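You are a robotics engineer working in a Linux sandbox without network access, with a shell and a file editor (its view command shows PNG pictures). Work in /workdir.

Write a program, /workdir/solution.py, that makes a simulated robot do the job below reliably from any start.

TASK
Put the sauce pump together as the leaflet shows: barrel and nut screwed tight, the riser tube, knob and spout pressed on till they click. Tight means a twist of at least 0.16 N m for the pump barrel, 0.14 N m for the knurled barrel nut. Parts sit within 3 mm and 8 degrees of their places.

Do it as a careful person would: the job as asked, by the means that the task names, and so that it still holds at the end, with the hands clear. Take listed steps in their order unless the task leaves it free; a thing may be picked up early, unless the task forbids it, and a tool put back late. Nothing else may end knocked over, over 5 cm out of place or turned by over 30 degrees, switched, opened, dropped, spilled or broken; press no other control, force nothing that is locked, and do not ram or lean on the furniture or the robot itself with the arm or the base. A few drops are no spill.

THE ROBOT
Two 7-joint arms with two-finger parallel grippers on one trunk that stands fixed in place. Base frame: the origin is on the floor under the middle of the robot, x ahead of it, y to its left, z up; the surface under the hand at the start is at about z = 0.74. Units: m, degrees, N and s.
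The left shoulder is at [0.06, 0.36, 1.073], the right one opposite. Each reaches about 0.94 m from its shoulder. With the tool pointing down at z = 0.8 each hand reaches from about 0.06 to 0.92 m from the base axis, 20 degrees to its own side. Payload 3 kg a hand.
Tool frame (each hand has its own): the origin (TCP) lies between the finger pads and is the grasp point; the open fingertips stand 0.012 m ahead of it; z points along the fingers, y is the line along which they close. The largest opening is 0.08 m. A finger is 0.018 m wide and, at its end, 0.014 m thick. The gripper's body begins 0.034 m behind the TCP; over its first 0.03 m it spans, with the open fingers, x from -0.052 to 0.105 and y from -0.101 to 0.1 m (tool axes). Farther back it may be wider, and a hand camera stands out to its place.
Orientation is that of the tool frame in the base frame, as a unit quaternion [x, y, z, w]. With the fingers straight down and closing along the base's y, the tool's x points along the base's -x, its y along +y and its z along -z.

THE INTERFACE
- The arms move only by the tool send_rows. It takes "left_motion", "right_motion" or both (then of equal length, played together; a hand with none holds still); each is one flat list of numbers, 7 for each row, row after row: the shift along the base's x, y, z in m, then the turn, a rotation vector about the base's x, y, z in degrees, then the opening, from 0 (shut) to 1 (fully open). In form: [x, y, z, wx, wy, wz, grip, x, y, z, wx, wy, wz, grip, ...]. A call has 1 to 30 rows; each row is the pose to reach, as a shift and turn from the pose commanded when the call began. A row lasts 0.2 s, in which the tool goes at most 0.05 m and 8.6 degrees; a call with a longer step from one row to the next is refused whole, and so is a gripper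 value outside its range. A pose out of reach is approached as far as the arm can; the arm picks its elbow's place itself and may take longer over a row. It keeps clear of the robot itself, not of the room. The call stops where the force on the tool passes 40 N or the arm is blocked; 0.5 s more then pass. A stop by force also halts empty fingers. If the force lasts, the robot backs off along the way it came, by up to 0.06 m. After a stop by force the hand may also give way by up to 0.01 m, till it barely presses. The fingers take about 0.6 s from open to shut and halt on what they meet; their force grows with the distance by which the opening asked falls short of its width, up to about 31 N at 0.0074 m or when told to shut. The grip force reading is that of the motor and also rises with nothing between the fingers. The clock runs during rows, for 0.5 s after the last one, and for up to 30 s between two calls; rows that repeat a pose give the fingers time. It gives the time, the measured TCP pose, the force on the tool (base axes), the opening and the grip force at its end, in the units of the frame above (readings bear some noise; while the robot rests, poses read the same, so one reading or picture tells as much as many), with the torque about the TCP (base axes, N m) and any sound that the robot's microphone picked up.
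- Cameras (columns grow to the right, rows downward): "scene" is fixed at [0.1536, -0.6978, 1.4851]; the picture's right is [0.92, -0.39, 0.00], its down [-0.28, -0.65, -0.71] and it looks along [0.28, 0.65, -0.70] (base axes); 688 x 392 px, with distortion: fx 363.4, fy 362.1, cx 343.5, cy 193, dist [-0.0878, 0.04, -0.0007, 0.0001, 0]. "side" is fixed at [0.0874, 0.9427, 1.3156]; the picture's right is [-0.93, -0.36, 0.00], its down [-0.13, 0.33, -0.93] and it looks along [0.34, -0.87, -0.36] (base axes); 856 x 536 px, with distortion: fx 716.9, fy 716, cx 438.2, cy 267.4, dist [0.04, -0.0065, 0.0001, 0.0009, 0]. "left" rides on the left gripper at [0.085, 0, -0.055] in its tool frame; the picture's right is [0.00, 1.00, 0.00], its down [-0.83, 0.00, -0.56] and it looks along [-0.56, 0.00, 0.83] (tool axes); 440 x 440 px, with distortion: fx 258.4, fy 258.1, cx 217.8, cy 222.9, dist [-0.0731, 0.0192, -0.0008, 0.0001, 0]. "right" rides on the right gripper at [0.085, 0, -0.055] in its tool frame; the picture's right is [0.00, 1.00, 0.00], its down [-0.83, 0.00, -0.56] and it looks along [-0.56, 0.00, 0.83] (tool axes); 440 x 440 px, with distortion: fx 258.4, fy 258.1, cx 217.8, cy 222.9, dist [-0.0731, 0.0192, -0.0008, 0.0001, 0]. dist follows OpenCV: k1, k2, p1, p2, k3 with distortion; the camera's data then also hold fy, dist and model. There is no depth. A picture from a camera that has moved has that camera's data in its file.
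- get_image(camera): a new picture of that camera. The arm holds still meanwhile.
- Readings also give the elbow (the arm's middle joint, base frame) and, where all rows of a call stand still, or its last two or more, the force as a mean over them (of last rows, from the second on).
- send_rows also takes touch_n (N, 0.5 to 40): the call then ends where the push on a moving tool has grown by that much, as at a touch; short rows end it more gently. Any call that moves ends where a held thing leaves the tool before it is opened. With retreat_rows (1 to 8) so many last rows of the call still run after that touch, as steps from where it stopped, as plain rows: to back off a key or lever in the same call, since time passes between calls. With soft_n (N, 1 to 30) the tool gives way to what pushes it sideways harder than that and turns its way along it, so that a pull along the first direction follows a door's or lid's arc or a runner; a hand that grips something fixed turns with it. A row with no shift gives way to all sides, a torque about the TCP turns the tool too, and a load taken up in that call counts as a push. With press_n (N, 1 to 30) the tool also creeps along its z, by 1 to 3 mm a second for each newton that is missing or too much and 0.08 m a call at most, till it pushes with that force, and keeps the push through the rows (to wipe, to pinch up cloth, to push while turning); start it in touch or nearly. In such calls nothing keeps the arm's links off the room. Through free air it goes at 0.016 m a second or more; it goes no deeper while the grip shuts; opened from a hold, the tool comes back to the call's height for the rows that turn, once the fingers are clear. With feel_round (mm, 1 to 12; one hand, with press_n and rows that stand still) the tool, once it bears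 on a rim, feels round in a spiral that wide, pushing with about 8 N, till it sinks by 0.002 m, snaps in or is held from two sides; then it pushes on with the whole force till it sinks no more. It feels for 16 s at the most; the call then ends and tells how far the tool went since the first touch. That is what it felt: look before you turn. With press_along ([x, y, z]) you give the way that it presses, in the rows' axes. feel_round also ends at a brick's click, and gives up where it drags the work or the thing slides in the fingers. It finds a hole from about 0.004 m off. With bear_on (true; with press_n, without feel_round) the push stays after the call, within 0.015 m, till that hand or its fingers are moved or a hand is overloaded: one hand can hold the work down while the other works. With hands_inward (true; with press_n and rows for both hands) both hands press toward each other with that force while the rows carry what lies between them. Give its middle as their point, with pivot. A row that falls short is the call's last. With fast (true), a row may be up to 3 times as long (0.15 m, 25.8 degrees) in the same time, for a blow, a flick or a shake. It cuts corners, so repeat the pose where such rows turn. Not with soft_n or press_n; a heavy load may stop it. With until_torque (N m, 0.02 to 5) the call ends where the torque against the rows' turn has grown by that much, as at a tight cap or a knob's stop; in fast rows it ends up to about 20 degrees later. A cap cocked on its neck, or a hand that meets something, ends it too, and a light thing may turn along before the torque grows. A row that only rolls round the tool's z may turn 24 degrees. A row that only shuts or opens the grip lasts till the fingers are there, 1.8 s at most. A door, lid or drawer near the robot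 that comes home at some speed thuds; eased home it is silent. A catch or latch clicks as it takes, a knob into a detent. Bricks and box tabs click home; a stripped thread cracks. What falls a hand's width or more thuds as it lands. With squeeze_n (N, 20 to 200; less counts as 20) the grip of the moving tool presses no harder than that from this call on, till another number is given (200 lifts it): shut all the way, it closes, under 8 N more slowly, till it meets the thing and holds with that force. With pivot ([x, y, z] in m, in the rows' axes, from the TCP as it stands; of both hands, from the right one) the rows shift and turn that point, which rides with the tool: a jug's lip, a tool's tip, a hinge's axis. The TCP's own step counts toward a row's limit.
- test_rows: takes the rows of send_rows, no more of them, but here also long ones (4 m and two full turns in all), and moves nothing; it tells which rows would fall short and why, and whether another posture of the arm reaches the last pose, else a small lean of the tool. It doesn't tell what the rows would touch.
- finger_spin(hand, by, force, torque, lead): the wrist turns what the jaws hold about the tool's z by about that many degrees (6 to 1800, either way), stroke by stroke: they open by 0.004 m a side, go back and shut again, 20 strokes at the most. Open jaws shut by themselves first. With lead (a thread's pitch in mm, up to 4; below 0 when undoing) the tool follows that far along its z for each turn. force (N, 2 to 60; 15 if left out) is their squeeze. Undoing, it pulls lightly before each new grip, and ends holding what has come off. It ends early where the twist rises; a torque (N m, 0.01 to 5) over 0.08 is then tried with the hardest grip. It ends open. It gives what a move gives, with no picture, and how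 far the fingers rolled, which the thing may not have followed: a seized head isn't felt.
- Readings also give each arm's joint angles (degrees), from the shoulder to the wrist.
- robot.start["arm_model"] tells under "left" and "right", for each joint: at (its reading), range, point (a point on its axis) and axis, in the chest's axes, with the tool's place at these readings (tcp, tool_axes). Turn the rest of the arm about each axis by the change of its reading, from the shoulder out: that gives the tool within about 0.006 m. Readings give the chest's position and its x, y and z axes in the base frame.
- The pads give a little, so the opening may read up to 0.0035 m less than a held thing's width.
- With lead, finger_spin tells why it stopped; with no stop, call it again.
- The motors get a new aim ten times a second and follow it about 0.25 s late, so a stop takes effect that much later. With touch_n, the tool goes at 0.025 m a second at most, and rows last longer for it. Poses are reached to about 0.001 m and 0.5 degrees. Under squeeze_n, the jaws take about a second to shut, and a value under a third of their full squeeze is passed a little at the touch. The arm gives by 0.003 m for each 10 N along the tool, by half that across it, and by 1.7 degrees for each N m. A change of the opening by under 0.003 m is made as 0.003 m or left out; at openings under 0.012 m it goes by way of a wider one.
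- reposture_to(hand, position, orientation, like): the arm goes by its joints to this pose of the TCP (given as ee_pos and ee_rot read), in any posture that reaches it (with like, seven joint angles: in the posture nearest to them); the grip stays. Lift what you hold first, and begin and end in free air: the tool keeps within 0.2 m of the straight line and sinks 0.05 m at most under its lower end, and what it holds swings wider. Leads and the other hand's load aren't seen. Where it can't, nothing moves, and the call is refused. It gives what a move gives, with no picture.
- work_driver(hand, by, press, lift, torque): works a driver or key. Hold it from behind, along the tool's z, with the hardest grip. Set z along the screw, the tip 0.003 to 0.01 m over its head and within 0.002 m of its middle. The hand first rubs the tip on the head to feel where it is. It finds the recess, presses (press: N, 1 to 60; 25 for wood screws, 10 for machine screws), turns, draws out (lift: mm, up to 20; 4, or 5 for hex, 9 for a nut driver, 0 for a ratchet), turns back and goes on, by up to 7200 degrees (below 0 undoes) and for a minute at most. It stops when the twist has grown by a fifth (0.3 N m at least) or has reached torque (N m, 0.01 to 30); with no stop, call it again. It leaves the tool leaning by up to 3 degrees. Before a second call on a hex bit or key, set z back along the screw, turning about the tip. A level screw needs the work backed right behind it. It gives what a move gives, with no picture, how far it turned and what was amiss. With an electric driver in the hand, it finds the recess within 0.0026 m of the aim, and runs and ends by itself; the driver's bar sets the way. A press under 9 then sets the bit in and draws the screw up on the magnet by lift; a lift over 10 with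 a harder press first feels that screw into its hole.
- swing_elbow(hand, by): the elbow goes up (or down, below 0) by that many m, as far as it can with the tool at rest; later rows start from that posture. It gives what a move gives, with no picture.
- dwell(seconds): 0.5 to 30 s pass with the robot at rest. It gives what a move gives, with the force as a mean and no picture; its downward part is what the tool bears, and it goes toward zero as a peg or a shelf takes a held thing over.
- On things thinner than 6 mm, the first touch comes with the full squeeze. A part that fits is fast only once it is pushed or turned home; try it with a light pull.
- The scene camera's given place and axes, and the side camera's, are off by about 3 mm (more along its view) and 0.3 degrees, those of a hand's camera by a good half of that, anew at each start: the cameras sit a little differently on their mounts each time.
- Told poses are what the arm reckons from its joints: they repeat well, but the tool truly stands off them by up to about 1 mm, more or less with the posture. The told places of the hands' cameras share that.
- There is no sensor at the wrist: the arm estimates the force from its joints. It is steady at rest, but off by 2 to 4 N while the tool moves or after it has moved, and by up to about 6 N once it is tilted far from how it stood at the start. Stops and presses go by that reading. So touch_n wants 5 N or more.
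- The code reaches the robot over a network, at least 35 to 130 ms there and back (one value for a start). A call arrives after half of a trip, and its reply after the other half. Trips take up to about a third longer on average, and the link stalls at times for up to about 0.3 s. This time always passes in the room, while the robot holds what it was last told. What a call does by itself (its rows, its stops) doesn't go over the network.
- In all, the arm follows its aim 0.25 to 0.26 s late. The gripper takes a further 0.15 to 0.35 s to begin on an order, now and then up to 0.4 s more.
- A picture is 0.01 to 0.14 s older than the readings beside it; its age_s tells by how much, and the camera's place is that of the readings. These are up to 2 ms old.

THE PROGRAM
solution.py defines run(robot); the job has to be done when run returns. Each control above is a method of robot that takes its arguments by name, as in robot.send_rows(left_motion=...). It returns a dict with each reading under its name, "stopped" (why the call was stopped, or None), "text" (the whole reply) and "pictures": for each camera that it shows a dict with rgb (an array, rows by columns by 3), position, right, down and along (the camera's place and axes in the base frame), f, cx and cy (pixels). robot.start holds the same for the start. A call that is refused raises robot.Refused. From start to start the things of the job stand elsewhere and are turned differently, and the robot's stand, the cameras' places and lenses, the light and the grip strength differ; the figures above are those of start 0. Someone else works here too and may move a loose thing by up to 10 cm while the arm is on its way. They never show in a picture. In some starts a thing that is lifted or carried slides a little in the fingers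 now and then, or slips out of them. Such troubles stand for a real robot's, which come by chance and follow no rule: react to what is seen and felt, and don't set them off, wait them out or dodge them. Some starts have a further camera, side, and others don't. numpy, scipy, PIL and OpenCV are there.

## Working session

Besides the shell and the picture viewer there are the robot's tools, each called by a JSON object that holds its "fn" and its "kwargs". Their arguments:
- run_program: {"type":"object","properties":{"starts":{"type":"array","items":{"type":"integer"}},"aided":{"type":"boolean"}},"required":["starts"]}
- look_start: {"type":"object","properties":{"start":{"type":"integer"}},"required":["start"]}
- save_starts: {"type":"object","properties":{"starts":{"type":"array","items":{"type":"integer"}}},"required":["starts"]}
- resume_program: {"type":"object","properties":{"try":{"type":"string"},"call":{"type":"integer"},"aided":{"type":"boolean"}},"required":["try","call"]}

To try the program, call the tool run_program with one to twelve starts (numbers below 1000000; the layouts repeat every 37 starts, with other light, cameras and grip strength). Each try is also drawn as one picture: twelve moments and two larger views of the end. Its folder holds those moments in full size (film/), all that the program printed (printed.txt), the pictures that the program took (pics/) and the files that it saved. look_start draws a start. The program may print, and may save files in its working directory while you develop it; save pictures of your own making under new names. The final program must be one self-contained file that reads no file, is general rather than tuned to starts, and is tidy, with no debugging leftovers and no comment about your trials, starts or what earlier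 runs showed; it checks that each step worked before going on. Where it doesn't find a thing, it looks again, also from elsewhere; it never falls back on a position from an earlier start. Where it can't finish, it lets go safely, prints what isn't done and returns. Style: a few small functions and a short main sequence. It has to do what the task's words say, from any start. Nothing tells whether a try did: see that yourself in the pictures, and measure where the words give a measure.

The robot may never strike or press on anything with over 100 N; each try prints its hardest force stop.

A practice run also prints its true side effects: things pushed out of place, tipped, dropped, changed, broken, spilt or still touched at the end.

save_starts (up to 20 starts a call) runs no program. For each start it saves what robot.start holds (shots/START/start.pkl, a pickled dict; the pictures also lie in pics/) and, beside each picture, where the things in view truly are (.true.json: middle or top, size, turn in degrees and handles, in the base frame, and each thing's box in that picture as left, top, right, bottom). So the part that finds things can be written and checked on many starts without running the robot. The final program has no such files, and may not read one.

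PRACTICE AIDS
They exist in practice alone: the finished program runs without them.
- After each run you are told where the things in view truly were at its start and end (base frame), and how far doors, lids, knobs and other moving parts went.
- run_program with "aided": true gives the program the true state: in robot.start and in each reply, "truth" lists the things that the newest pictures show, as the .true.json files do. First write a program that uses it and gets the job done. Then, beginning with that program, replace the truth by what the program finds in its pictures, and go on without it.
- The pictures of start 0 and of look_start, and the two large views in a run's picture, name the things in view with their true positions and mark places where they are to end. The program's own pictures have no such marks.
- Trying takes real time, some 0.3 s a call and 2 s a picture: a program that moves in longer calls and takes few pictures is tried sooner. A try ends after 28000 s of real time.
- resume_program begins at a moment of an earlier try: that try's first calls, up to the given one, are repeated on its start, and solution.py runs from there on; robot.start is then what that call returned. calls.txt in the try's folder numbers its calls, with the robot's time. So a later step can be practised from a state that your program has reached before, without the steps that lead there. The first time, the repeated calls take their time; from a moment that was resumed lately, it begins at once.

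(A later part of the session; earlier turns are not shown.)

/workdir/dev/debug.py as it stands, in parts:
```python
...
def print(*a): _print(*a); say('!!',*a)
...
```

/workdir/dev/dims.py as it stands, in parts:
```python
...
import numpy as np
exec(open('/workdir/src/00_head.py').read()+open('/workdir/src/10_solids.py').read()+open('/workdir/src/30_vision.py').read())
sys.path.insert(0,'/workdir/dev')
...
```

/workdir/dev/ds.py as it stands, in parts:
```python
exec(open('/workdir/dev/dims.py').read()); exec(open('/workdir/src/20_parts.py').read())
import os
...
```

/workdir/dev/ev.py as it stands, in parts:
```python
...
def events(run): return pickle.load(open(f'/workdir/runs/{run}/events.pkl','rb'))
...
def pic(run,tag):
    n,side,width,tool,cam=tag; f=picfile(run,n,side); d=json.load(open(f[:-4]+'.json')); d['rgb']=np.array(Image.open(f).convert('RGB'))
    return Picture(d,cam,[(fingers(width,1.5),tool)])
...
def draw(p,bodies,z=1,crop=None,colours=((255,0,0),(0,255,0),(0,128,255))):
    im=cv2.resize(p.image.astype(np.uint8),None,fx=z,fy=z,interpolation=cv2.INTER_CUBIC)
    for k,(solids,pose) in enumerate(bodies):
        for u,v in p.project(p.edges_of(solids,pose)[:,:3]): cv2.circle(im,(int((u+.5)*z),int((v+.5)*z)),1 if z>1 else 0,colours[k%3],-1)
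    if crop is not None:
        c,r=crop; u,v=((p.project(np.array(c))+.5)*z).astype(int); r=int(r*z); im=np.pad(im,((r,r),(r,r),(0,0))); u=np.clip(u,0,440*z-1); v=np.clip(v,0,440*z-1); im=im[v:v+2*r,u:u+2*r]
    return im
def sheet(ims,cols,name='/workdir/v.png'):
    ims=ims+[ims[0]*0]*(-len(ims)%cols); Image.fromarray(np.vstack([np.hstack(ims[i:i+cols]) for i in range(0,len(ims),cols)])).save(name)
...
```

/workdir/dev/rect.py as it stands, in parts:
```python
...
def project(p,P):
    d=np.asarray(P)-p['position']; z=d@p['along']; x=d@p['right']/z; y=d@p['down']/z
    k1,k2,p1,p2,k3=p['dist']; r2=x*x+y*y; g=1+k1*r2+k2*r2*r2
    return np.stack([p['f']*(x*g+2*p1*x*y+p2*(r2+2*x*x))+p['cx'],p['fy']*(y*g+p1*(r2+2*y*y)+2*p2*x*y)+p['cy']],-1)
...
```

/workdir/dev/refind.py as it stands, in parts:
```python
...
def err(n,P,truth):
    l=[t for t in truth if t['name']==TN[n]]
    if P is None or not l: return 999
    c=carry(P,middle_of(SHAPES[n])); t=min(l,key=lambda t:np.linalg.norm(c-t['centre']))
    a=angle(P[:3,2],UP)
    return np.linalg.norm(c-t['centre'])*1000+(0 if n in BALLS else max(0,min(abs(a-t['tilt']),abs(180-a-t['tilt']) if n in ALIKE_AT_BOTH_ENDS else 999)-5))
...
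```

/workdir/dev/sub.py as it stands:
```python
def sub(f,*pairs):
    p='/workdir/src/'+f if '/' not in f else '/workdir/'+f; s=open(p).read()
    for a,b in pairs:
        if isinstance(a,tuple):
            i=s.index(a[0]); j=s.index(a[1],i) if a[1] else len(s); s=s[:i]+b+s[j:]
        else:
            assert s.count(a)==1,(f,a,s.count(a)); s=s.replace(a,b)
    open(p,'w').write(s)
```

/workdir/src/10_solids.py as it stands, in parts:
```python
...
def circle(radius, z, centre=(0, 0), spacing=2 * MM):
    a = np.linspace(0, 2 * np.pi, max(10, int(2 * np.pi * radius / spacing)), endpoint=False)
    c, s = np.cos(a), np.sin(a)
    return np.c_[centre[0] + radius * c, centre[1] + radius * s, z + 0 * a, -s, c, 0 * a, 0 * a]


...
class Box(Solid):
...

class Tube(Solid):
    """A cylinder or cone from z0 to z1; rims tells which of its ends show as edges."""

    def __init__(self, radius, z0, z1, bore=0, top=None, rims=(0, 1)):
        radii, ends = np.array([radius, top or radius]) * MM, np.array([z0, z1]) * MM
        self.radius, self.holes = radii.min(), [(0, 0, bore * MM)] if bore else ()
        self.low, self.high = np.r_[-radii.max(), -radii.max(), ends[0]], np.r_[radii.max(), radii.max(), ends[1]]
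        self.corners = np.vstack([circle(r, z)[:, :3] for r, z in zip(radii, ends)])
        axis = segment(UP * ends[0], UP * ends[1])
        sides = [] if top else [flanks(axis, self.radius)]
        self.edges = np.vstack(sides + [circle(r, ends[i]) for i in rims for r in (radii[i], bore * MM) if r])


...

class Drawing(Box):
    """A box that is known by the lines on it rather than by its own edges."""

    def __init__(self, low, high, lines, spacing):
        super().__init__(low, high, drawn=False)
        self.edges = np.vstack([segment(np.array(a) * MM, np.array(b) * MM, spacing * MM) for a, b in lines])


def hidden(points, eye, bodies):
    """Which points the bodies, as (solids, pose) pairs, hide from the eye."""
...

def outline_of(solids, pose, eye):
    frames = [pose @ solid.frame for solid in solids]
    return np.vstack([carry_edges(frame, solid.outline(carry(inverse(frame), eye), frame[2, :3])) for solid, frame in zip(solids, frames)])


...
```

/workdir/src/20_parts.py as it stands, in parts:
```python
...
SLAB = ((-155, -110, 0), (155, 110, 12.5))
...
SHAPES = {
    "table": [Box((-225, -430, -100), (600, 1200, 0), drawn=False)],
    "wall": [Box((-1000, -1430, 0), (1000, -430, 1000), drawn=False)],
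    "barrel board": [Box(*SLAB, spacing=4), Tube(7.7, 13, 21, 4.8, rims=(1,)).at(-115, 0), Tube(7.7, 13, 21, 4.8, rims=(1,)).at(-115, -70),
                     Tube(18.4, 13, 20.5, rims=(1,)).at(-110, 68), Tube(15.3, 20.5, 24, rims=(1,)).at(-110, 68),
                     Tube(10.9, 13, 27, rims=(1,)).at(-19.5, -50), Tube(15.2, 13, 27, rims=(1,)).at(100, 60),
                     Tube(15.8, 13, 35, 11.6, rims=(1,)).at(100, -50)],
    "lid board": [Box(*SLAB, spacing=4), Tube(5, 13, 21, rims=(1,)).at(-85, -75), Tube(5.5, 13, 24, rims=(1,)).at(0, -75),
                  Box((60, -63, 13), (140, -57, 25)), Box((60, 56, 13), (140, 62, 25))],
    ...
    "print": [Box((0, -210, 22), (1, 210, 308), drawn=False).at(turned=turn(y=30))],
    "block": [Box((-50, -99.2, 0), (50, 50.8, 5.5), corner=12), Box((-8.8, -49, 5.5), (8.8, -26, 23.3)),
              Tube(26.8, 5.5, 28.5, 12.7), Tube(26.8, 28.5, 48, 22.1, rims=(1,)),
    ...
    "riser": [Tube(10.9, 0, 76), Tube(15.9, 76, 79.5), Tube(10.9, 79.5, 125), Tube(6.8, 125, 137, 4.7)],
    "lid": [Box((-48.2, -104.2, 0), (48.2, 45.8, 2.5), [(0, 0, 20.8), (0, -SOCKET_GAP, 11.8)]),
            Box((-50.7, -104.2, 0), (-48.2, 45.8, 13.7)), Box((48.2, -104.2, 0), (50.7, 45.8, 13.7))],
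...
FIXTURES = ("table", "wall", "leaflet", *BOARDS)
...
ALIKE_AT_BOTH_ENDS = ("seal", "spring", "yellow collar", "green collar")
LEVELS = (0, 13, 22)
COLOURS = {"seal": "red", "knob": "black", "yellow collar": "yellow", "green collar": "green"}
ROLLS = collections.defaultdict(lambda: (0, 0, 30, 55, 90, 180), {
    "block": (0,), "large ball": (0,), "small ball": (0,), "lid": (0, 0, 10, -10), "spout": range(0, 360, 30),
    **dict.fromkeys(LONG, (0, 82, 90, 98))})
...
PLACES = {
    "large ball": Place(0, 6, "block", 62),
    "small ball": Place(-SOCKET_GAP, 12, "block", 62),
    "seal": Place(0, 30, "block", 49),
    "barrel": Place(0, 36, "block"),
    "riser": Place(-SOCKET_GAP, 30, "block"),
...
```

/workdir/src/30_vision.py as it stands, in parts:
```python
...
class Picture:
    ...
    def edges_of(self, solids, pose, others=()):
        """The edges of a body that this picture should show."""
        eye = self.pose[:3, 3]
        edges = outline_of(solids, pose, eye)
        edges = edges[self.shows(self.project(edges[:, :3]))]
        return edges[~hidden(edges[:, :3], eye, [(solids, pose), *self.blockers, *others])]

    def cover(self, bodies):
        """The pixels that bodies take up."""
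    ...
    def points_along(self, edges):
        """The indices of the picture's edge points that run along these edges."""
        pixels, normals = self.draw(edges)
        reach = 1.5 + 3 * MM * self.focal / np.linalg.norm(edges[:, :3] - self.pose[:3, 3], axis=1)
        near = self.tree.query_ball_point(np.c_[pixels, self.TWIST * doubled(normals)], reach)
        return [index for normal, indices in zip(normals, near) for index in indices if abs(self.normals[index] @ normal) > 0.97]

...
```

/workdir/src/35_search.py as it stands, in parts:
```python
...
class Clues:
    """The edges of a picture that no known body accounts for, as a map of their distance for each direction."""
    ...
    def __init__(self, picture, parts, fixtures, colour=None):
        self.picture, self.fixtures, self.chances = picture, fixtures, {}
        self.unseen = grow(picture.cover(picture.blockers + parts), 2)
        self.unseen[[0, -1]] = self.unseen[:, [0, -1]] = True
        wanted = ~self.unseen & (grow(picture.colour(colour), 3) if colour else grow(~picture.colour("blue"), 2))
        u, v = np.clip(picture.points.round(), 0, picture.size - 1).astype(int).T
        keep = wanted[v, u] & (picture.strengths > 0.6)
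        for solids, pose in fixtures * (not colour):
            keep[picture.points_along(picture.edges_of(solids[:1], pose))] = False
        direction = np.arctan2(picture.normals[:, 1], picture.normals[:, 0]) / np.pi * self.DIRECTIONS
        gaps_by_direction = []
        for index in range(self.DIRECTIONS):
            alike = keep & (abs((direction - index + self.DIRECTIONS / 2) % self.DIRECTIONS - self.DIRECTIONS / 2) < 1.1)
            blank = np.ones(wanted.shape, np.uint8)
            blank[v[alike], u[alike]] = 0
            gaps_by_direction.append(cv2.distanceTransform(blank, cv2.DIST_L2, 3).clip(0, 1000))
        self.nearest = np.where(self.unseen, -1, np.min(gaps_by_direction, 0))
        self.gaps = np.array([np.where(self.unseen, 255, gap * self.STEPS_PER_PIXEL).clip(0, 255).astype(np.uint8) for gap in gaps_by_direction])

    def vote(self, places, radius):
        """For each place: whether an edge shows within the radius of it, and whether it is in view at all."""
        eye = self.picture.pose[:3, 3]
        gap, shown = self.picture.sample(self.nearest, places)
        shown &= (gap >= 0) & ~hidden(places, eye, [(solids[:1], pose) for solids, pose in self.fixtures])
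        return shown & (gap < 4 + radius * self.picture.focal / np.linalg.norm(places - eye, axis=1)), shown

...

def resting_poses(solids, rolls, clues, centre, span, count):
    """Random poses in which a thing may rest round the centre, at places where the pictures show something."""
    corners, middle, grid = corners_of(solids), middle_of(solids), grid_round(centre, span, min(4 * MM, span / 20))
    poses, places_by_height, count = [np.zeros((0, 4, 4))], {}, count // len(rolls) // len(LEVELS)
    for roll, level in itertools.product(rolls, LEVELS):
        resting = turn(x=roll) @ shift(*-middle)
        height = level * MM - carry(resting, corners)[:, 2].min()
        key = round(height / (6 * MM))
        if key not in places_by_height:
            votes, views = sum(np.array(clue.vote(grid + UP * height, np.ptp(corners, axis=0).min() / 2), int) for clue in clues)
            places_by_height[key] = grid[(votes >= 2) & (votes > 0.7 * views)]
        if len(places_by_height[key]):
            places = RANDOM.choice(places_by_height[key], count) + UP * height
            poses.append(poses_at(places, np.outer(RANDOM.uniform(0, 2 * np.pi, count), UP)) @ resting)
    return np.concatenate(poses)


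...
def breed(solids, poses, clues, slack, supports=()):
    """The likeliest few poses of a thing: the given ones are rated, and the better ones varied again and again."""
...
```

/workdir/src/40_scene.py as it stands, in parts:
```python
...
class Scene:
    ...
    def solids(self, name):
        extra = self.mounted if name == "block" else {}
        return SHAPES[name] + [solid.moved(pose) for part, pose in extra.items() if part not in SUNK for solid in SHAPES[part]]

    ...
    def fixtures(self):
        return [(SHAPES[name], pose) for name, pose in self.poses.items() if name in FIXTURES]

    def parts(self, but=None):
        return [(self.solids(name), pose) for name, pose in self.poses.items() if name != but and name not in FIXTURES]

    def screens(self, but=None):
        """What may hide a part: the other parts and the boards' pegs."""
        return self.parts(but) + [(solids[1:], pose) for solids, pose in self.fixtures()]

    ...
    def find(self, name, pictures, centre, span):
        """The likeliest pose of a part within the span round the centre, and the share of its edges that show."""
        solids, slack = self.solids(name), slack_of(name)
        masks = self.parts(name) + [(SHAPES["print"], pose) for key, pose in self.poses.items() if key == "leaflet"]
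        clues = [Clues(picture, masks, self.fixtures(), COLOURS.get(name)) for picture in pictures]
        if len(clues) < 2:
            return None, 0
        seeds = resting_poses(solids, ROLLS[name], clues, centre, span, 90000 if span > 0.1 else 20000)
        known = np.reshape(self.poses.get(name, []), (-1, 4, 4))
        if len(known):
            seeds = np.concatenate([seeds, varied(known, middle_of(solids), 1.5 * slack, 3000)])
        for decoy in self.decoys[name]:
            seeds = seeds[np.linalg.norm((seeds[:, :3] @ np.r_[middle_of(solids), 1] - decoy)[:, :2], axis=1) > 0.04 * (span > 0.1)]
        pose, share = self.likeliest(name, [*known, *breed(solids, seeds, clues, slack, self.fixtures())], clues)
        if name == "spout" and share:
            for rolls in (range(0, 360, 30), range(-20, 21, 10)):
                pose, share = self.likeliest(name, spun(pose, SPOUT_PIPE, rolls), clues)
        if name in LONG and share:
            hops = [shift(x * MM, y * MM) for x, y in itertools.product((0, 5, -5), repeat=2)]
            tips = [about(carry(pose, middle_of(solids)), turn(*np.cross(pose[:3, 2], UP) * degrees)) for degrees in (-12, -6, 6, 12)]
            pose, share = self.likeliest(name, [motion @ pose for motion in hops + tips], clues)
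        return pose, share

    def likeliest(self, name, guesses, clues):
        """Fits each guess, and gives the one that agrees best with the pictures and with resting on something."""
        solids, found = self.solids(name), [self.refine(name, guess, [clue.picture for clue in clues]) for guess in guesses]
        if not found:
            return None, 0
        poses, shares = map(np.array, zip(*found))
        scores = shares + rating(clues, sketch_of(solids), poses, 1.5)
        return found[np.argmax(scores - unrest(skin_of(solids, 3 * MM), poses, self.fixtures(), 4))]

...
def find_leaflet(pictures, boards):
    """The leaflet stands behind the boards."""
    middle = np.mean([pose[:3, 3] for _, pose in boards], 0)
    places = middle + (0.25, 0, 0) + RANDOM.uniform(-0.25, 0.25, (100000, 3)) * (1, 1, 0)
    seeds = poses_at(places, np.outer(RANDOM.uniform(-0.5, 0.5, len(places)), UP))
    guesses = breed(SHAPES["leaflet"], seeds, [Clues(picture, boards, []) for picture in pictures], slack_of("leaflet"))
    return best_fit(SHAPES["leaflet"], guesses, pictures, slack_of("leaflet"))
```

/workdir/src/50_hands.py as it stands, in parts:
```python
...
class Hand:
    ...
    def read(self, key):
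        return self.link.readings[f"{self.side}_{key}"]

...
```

```bash
cd /workdir && cat > dev/t1.py <<'E'
exec(open('/workdir/dev/ev.py').read())
run='043_start147'
ev=[e for e in events(run) if e['kind']=='find' and e['name']=='knob' and e['n']>440]
ims=[]
for e in ev[:2]:
    t=[t for t in e['truth'] if 'knob' in t['name']][0]; print(e['centre'],t)
    for tag in e['pics']:
        p=pic(run,tag); im=draw(p,[(SHAPES['knob'],e['result'][0])],z=1); cv2.circle(im,tuple(p.project(np.array(t['centre'])).astype(int)),25,(0,255,0),1); ims.append(cv2.resize(im,None,fx=1.25,fy=1.25))
sheet(ims,3)
E
python3 dev/t1.py; sed -n '/\[42[0-9] /,/\[440 /p' runs/043_start146/log.txt | cut -c1-200 | head -40
```

```text
[0.6435 0.0155 0.74  ] {'name': 'plunger knob', 'centre': [0.633, -0.007, 0.765], 'size': [0.038, 0.038, 0.024], 'yaw': 150.0, 'tilt': 90, 'foot_top_z': [0.74, 0.79]}
[ 0.4900395  -0.19217105  0.75979647] {'name': 'plunger knob', 'centre': [0.633, -0.007, 0.765], 'size': [0.038, 0.038, 0.024], 'yaw': 150.0, 'tilt': 90, 'foot_top_z': [0.74, 0.79]}
[420 877s 1349r]   jaws 35.4 -> 35.7 Mz 0.1 0.09
[423 881s 1353r]   fit measure_block share 0.56 moved [ 0.41  0.47 -0.51] turned 0.05 err [ 2.   0.9 -0.4] tilt 0.0/0 yaw -0.3
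[423 881s 1353r]   sits yellow collar share 0.63 off [-0.27 -0.69 -0.97] err [ 0.8  0.9 -1.4] tilt 0.0/0
[423 881s 1353r]  done yellow collar err [ 1.1  1.6 -0.4] tilt 0.0/0
[423 881s 1353r] == green collar
[427 892s 1366r]  find green collar 0.04 share 0.7 err [ 1.1  0.  -1.4] tilt 36.2/37
[427 892s 1369r]  pick green collar right [ 0.488 -0.284  0.764] lean [ -4. -22.] yaw 13 final cost 2.83 crowd 2.53
[429 901s 1375r]    POSTURE right [135.6, 39.6, -113.2, 158.7, 54.9, 29.4, -36.5] [-0.0129, -0.1831, 1.337]
[431 904s 1378r]   refine pick green collar 3 share 0.69 err [ 1.1 -0.1 -0.9] tilt 36.0/37
[431 904s 1378r]   refine pick green collar 1 share 0.68 err [ 1.3 -0.1 -0.9] tilt 36.1/37
[434 908s 1382r]   creep left -0.01 z 764.8 calls 1 F [-1.6, -0.7, 0.1]
[435 910s 1384r]   jaws 0.0 -> 29.0 Mz 0.15 0.15
[437 912s 1387r]   hold green collar share 0.52 moved(tool) [-0.66 -0.03 -0.75] turned 0.6 err [1.5 0.2 0.2] tilt 36.8/39
[438 916s 1393r]    POSTURE right [137.3, 49.4, -129.1, 148.7, 41.2, 50.2, -31.9] [-0.0479, -0.1731, 1.3181]
[441 922s 1401r]   hold green collar share 0.51 moved(tool) [0.49 0.03 0.95] turned 0.21 err [-0.2  1.2 -0.8] tilt 0.2/2
[441 922s 1405r]   fit measure_block share 0.49 moved [-0.49  0.09 -0.15] turned 0.57 err [ 1.8  1.  -0.6] tilt 0.0/0 yaw 0.3
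[445 929s 1416r]   creep left 28.38 z 938.8 calls 2 F [0.0, -1.1, 0.1]
[446 934s 1425r]    reply: ['the right tool went since the first touch: [-0.0009, 0.0, -0.0377]', 'stopped in row 3 (right hand): it sank and bears again, or is held from two sides; the commanded pose
[446 934s 1425r]   lowered True right [ 0.628 -0.032  0.91 ] lean [-10. -12.] yaw 141 [33, 28, -1, 107, -23, 42, -91]
[447 935s 1427r]   jaws 35.4 -> 35.0 Mz 0.23 0.24
[450 940s 1436r]   fit measure_block share 0.55 moved [ 0.47 -0.03 -0.24] turned 0.5 err [ 2.   0.9 -0.8] tilt 0.0/0 yaw -0.2
[450 940s 1436r]   sits green collar share 0.61 off [-1.25 -0.82 -1.3 ] err [ 0.8  0.8 -2.1] tilt 0.0/0
[450 940s 1436r]  done green collar err [ 2.1  1.6 -0.8] tilt 0.0/0
[450 940s 1436r] == knob
[454 950s 1446r]  find knob 0.04 share 0.85 err [ 1.1 -0.  -0.2] tilt 0.0/0
[454 950s 1448r]  pick knob right [ 0.532 -0.2    0.772] lean [ 0. -0.] yaw 87 final cost 0.67 crowd 2.19
[456 958s 1453r]   refine pick knob 3 share 0.83 err [ 1.1  0.  -0. ] tilt 0.0/0
[456 958s 1453r]   refine pick knob 1 share 0.78 err [ 1.1  0.4 -0.2] tilt 0.0/0
[459 963s 1457r]   creep left -0.1 z 771.9 calls 1 F [0.2, -2.1, -0.9]
[460 965s 1458r]   jaws 0.0 -> 36.7 Mz 0.07 0.1
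[462 966s 1460r]   hold knob share 0.62 moved(tool) [-0.79 -0.09 -0.01] turned 0.46 err [ 0.8  0.3 -0.5] tilt 0.1/0
[464 970s 1465r]   hold knob share 0.61 moved(tool) [-0.2   0.   -0.01] turned 0.14 err [ 1.3  1.1 -0.9] tilt 0.4/0
[464 970s 1467r]   fit measure_block share 0.51 moved [-0.12  0.05 -0.06] turned 0.06 err [ 1.9  1.  -0.9] tilt 0.0/0 yaw -0.2
[468 977s 1477r]   creep left 7.28 z 943.3 calls 2 F [-1.0, -2.5, 0.5]
[468 977s 1477r]   lowered True right [ 0.631 -0.035  0.941] lean [-1.  0.] yaw 83 [31, 27, -1, 101, 0, 53, -53]
[477 986s 1495r]    reply: ['heard: snap']
[478 987s 1498r]   press True z 941.8
[479 988s 1500r]   jaws 43.5 -> 43.7 Mz 0.06 0.12
[482 991s 1504r]   fit measure_block share 0.56 moved [ 0.5  -0.18 -0.32] turned 0.19 err [ 2.3  0.8 -1.2] tilt 0.0/0 yaw -0.3
[482 991s 1504r]   sits knob share 0.67 off [-1.46 -0.6   0.03] err [ 1.   0.9 -1.2] tilt 0.0/0
```

View /workdir/v.png

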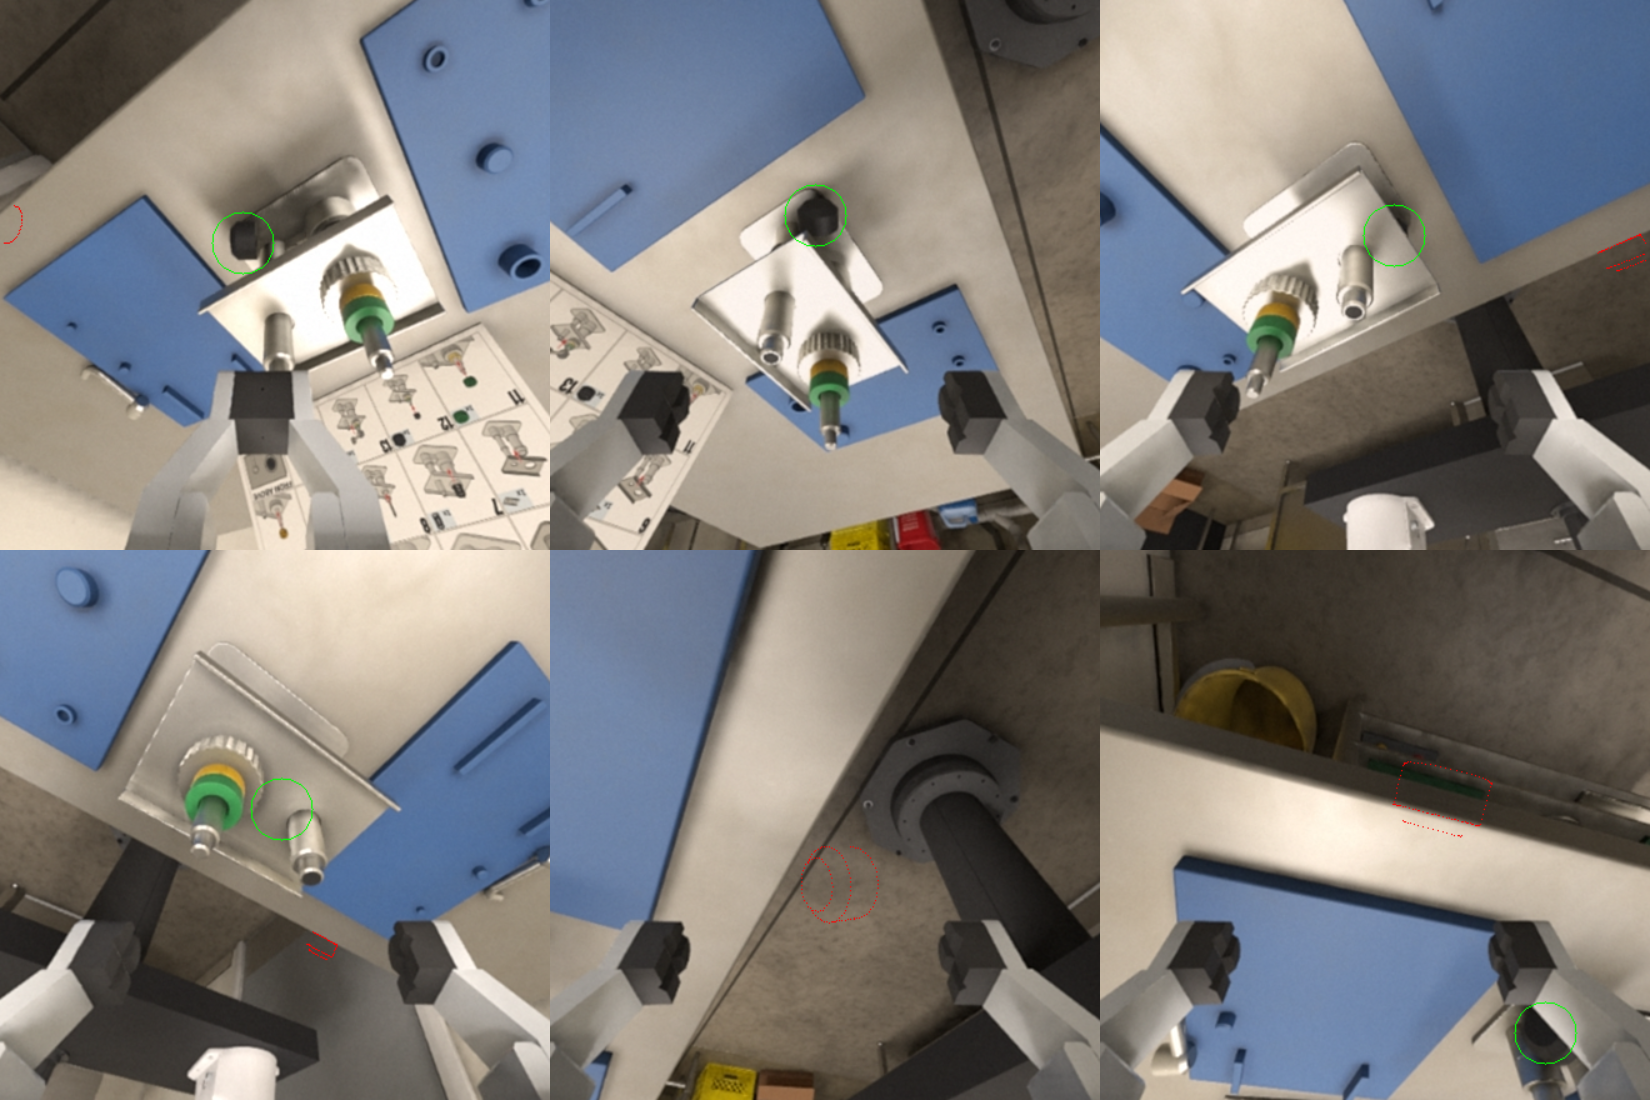

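```bash
cd /workdir && cat > dev/shares.py <<'E'
exec(open('/workdir/dev/ev.py').read())
exec('def err'+open('/workdir/dev/refind.py').read().split('def err')[1].split('def one')[0])
T=collections.defaultdict(list); F=collections.defaultdict(list)
for f in sorted(glob.glob('/workdir/runs/0[2-9]*/events.pkl')):
    run=f.split('/')[-2]
    if int(run[:3])<27: continue
    try: ev=events(run)
    except Exception: continue
    for e in ev:
        if e['kind']=='find' and e['truth'] and e['result'][0] is not None:
            d=err(e['name'],e['result'][0],e['truth']); k=(e['name'],e['span']<0.1)
            if d<900: (T if d<7 else F)[k].append((round(float(e['result'][1]),2),run[:3]+run[9:],e['n']))
for close in (True,False):
  print('close',close)
  for n in ['block',*PLACES]:
    t=sorted(T[n,close]); f=sorted(F[n,close],reverse=True)
    print(' ',n,len(t),'true',[x[0] for x in t[:6]],'med',t[len(t)//2][0] if t else None,'| false',len(f),[x[0] for x in f[:8]])
E
python3 dev/shares.py
```

```text
close True
  block 2 true [0.41, 0.54] med 0.54 | false 0 []
  large ball 45 true [0.5, 0.51, 0.51, 0.51, 0.51, 0.51] med 0.57 | false 0 []
  small ball 40 true [0.43, 0.45, 0.45, 0.45, 0.45, 0.46] med 0.5 | false 0 []
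  seal 42 true [0.7, 0.72, 0.73, 0.73, 0.73, 0.74] med 0.78 | false 0 []
  barrel 43 true [0.44, 0.45, 0.45, 0.46, 0.46, 0.46] med 0.5 | false 1 [0.33]
  riser 66 true [0.27, 0.38, 0.38, 0.4, 0.41, 0.41] med 0.48 | false 1 [0.3]
  lid 40 true [0.58, 0.61, 0.61, 0.63, 0.63, 0.64] med 0.67 | false 0 []
  spring 48 true [0.33, 0.37, 0.37, 0.38, 0.38, 0.39] med 0.41 | false 4 [0.14, 0.14, 0.1, 0.04]
  plunger 42 true [0.46, 0.49, 0.49, 0.51, 0.52, 0.57] med 0.67 | false 0 []
  nut 45 true [0.46, 0.47, 0.49, 0.49, 0.51, 0.51] med 0.57 | false 9 [0.44, 0.44, 0.43, 0.43, 0.43, 0.43, 0.42, 0.15]
  yellow collar 44 true [0.67, 0.68, 0.69, 0.69, 0.7, 0.7] med 0.76 | false 2 [0.19, 0.05]
  green collar 41 true [0.6, 0.61, 0.62, 0.63, 0.64, 0.68] med 0.74 | false 3 [0.4, 0.24, 0.0]
  knob 41 true [0.6, 0.68, 0.69, 0.74, 0.76, 0.76] med 0.84 | false 14 [0.34, 0.34, 0.33, 0.33, 0.33, 0.32, 0.32, 0.31]
  spout 67 true [0.37, 0.39, 0.39, 0.4, 0.44, 0.44] med 0.53 | false 1 [0.33]
close False
  block 52 true [0.43, 0.43, 0.43, 0.44, 0.45, 0.46] med 0.53 | false 0 []
  large ball 52 true [0.41, 0.43, 0.43, 0.43, 0.44, 0.45] med 0.5 | false 0 []
  small ball 52 true [0.4, 0.41, 0.42, 0.42, 0.42, 0.43] med 0.49 | false 0 []
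  seal 52 true [0.56, 0.56, 0.57, 0.57, 0.58, 0.59] med 0.65 | false 0 []
  barrel 51 true [0.36, 0.42, 0.43, 0.46, 0.47, 0.48] med 0.54 | false 2 [0.28, 0.28]
  riser 52 true [0.29, 0.3, 0.3, 0.3, 0.3, 0.31] med 0.41 | false 3 [0.28, 0.27, 0.19]
  lid 52 true [0.54, 0.55, 0.55, 0.56, 0.57, 0.57] med 0.66 | false 0 []
  spring 56 true [0.28, 0.29, 0.32, 0.32, 0.33, 0.33] med 0.39 | false 2 [0.37, 0.15]
  plunger 53 true [0.45, 0.46, 0.47, 0.47, 0.47, 0.5] med 0.59 | false 0 []
  nut 54 true [0.6, 0.65, 0.65, 0.66, 0.67, 0.68] med 0.73 | false 1 [0.65]
  yellow collar 54 true [0.55, 0.56, 0.57, 0.61, 0.61, 0.61] med 0.68 | false 0 []
  green collar 54 true [0.54, 0.55, 0.56, 0.56, 0.58, 0.59] med 0.73 | false 0 []
  knob 55 true [0.51, 0.52, 0.54, 0.58, 0.63, 0.65] med 0.73 | false 1 [0.41]
  spout 44 true [0.31, 0.33, 0.33, 0.33, 0.35, 0.35] med 0.42 | false 11 [0.38, 0.37, 0.36, 0.36, 0.36, 0.34, 0.34, 0.31]
```

```bash
cd /workdir && cat > dev/t2.py <<'E'
exec(open('/workdir/dev/sub.py').read())
sub('10_solids.py',
 ('''class Tube(Solid):''','''class Plate(Box):
    """A box that other things may lie on."""


class Tube(Solid):'''),
 ('class Drawing(Box):\n    """A box that','class Drawing(Plate):\n    """A plate that'),
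 ('''def outline_of(solids''','''def plates_of(bodies, wanted=True):
    """The bodies with only their plates, or without them."""
    return [([solid for solid in solids if isinstance(solid, Plate) == wanted], pose) for solids, pose in bodies]


def outline_of(solids'''))
sub('20_parts.py',
 ('"table": [Box(','"table": [Plate('),('"wall": [Box(','"wall": [Plate('),
 ('"barrel board": [Box(','"barrel board": [Plate('),('"lid board": [Box(','"lid board": [Plate('),
 ('"block": [Box(','"block": [Plate('),('"lid": [Box(','"lid": [Plate('),
 ('LEVELS = (0, 13, 22)','LEVELS, LID_LEVEL = (0, 13, 22), 112'))
sub('35_search.py',
 ('self.picture, self.fixtures, self.chances = picture, fixtures, {}','self.picture, self.plates, self.chances = picture, plates_of(parts + fixtures), {}'),
 ('picture.cover(picture.blockers + parts)','picture.cover(picture.blockers + plates_of(parts, False))'),
 ('''        for solids, pose in fixtures * (not colour):
            keep[picture.points_along(picture.edges_of(solids[:1], pose))] = False''',
  '''        for solids, pose in self.plates:
            if solids and not colour:
                keep[picture.points_along(picture.edges_of(solids, pose))] = False'''),
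 ('hidden(places, eye, [(solids[:1], pose) for solids, pose in self.fixtures])','hidden(places, eye, self.plates)'),
 ('def resting_poses(solids, rolls, clues','def resting_poses(solids, rolls, levels, clues'),
 ('count // len(rolls) // len(LEVELS)','count // len(rolls) // len(levels)'),
 ('itertools.product(rolls, LEVELS)','itertools.product(rolls, levels)'))
sub('40_scene.py',
 ('''    def parts(self, but=None):''','''    def supports(self, name):
        """What a thing may rest on."""
        return [(self.solids(key), pose) for key, pose in self.poses.items() if key in (*FIXTURES, "block") and key != name]

    def parts(self, but=None):'''),
 ('return self.parts(but) + [(solids[1:], pose) for solids, pose in self.fixtures()]','return self.parts(but) + plates_of(self.fixtures(), False)'),
 ('''        seeds = resting_poses(solids, ROLLS[name], clues,''','''        levels = LEVELS + (LID_LEVEL,) * ("lid" in self.mounted and name != "block")
        seeds = resting_poses(solids, ROLLS[name], levels, clues,'''),
 ('breed(solids, seeds, clues, slack, self.fixtures())','breed(solids, seeds, clues, slack, self.supports(name))'),
 ('poses, self.fixtures(), 4))]','poses, self.supports(name), 4))]'),
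 ('[Clues(picture, boards, []) for','[Clues(picture, [([Box(*SLAB), *solids[1:]], pose) for solids, pose in boards], []) for'))
E
grep -n "find_leaflet" src/*.py
```

```text
src/40_scene.py:96:def find_leaflet(pictures, boards):
src/55_looking.py:62:    leaflet, share = find_leaflet(pictures[0][:-2] + pictures[1][:-2], [(SHAPES[board], scene.poses[board]) for board in BOARDS])
```

```bash
cd /workdir && wc -l src/*.py && cat dev/t2.py && cat dev/mk.sh && cat dev/sub.py
```

```text
  114 src/00_head.py
  226 src/10_solids.py
   91 src/20_parts.py
  153 src/30_vision.py
  156 src/35_search.py
  102 src/40_scene.py
   70 src/45_arms.py
  240 src/50_hands.py
  157 src/55_looking.py
  174 src/60_grasps.py
  227 src/70_steps.py
   66 src/90_main.py
 1776 total
exec(open('/workdir/dev/sub.py').read())
sub('10_solids.py',
 ('''class Tube(Solid):''','''class Plate(Box):
    """A box that other things may lie on."""


class Tube(Solid):'''),
 ('class Drawing(Box):\n    """A box that','class Drawing(Plate):\n    """A plate that'),
 ('''def outline_of(solids''','''def plates_of(bodies, wanted=True):
    """The bodies with only their plates, or without them."""
    return [([solid for solid in solids if isinstance(solid, Plate) == wanted], pose) for solids, pose in bodies]


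def outline_of(solids'''))
sub('20_parts.py',
 ('"table": [Box(','"table": [Plate('),('"wall": [Box(','"wall": [Plate('),
 ('"barrel board": [Box(','"barrel board": [Plate('),('"lid board": [Box(','"lid board": [Plate('),
 ('"block": [Box(','"block": [Plate('),('"lid": [Box(','"lid": [Plate('),
 ('LEVELS = (0, 13, 22)','LEVELS, LID_LEVEL = (0, 13, 22), 112'))
sub('35_search.py',
 ('self.picture, self.fixtures, self.chances = picture, fixtures, {}','self.picture, self.plates, self.chances = picture, plates_of(parts + fixtures), {}'),
 ('picture.cover(picture.blockers + parts)','picture.cover(picture.blockers + plates_of(parts, False))'),
 ('''        for solids, pose in fixtures * (not colour):
            keep[picture.points_along(picture.edges_of(solids[:1], pose))] = False''',
  '''        for solids, pose in self.plates:
            if solids and not colour:
                keep[picture.points_along(picture.edges_of(solids, pose))] = False'''),
 ('hidden(places, eye, [(solids[:1], pose) for solids, pose in self.fixtures])','hidden(places, eye, self.plates)'),
 ('def resting_poses(solids, rolls, clues','def resting_poses(solids, rolls, levels, clues'),
 ('count // len(rolls) // len(LEVELS)','count // len(rolls) // len(levels)'),
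 ('itertools.product(rolls, LEVELS)','itertools.product(rolls, levels)'))
sub('40_scene.py',
 ('''    def parts(self, but=None):''','''    def supports(self, name):
        """What a thing may rest on."""
        return [(self.solids(key), pose) for key, pose in self.poses.items() if key in (*FIXTURES, "block") and key != name]

    def parts(self, but=None):'''),
 ('return self.parts(but) + [(solids[1:], pose) for solids, pose in self.fixtures()]','return self.parts(but) + plates_of(self.fixtures(), False)'),
 ('''        seeds = resting_poses(solids, ROLLS[name], clues,''','''        levels = LEVELS + (LID_LEVEL,) * ("lid" in self.mounted and name != "block")
        seeds = resting_poses(solids, ROLLS[name], levels, clues,'''),
 ('breed(solids, seeds, clues, slack, self.fixtures())','breed(solids, seeds, clues, slack, self.supports(name))'),
 ('poses, self.fixtures(), 4))]','poses, self.supports(name), 4))]'),
 ('[Clues(picture, boards, []) for','[Clues(picture, [([Box(*SLAB), *solids[1:]], pose) for solids, pose in boards], []) for'))
#!/bin/bash
# mk.sh final | mk.sh [python lines appended after the debug layer]
cd /workdir
if [ "$1" = final ]; then cat src/*.py > solution.py; else (cat src/*.py dev/debug.py; for l in "$@"; do echo "$l"; done) > solution.py; fi
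python3 -c "exec(compile(open('solution.py').read(),'s','exec'))" && wc -l solution.py
def sub(f,*pairs):
    p='/workdir/src/'+f if '/' not in f else '/workdir/'+f; s=open(p).read()
    for a,b in pairs:
        if isinstance(a,tuple):
            i=s.index(a[0]); j=s.index(a[1],i) if a[1] else len(s); s=s[:i]+b+s[j:]
        else:
            assert s.count(a)==1,(f,a,s.count(a)); s=s.replace(a,b)
    open(p,'w').write(s)
```

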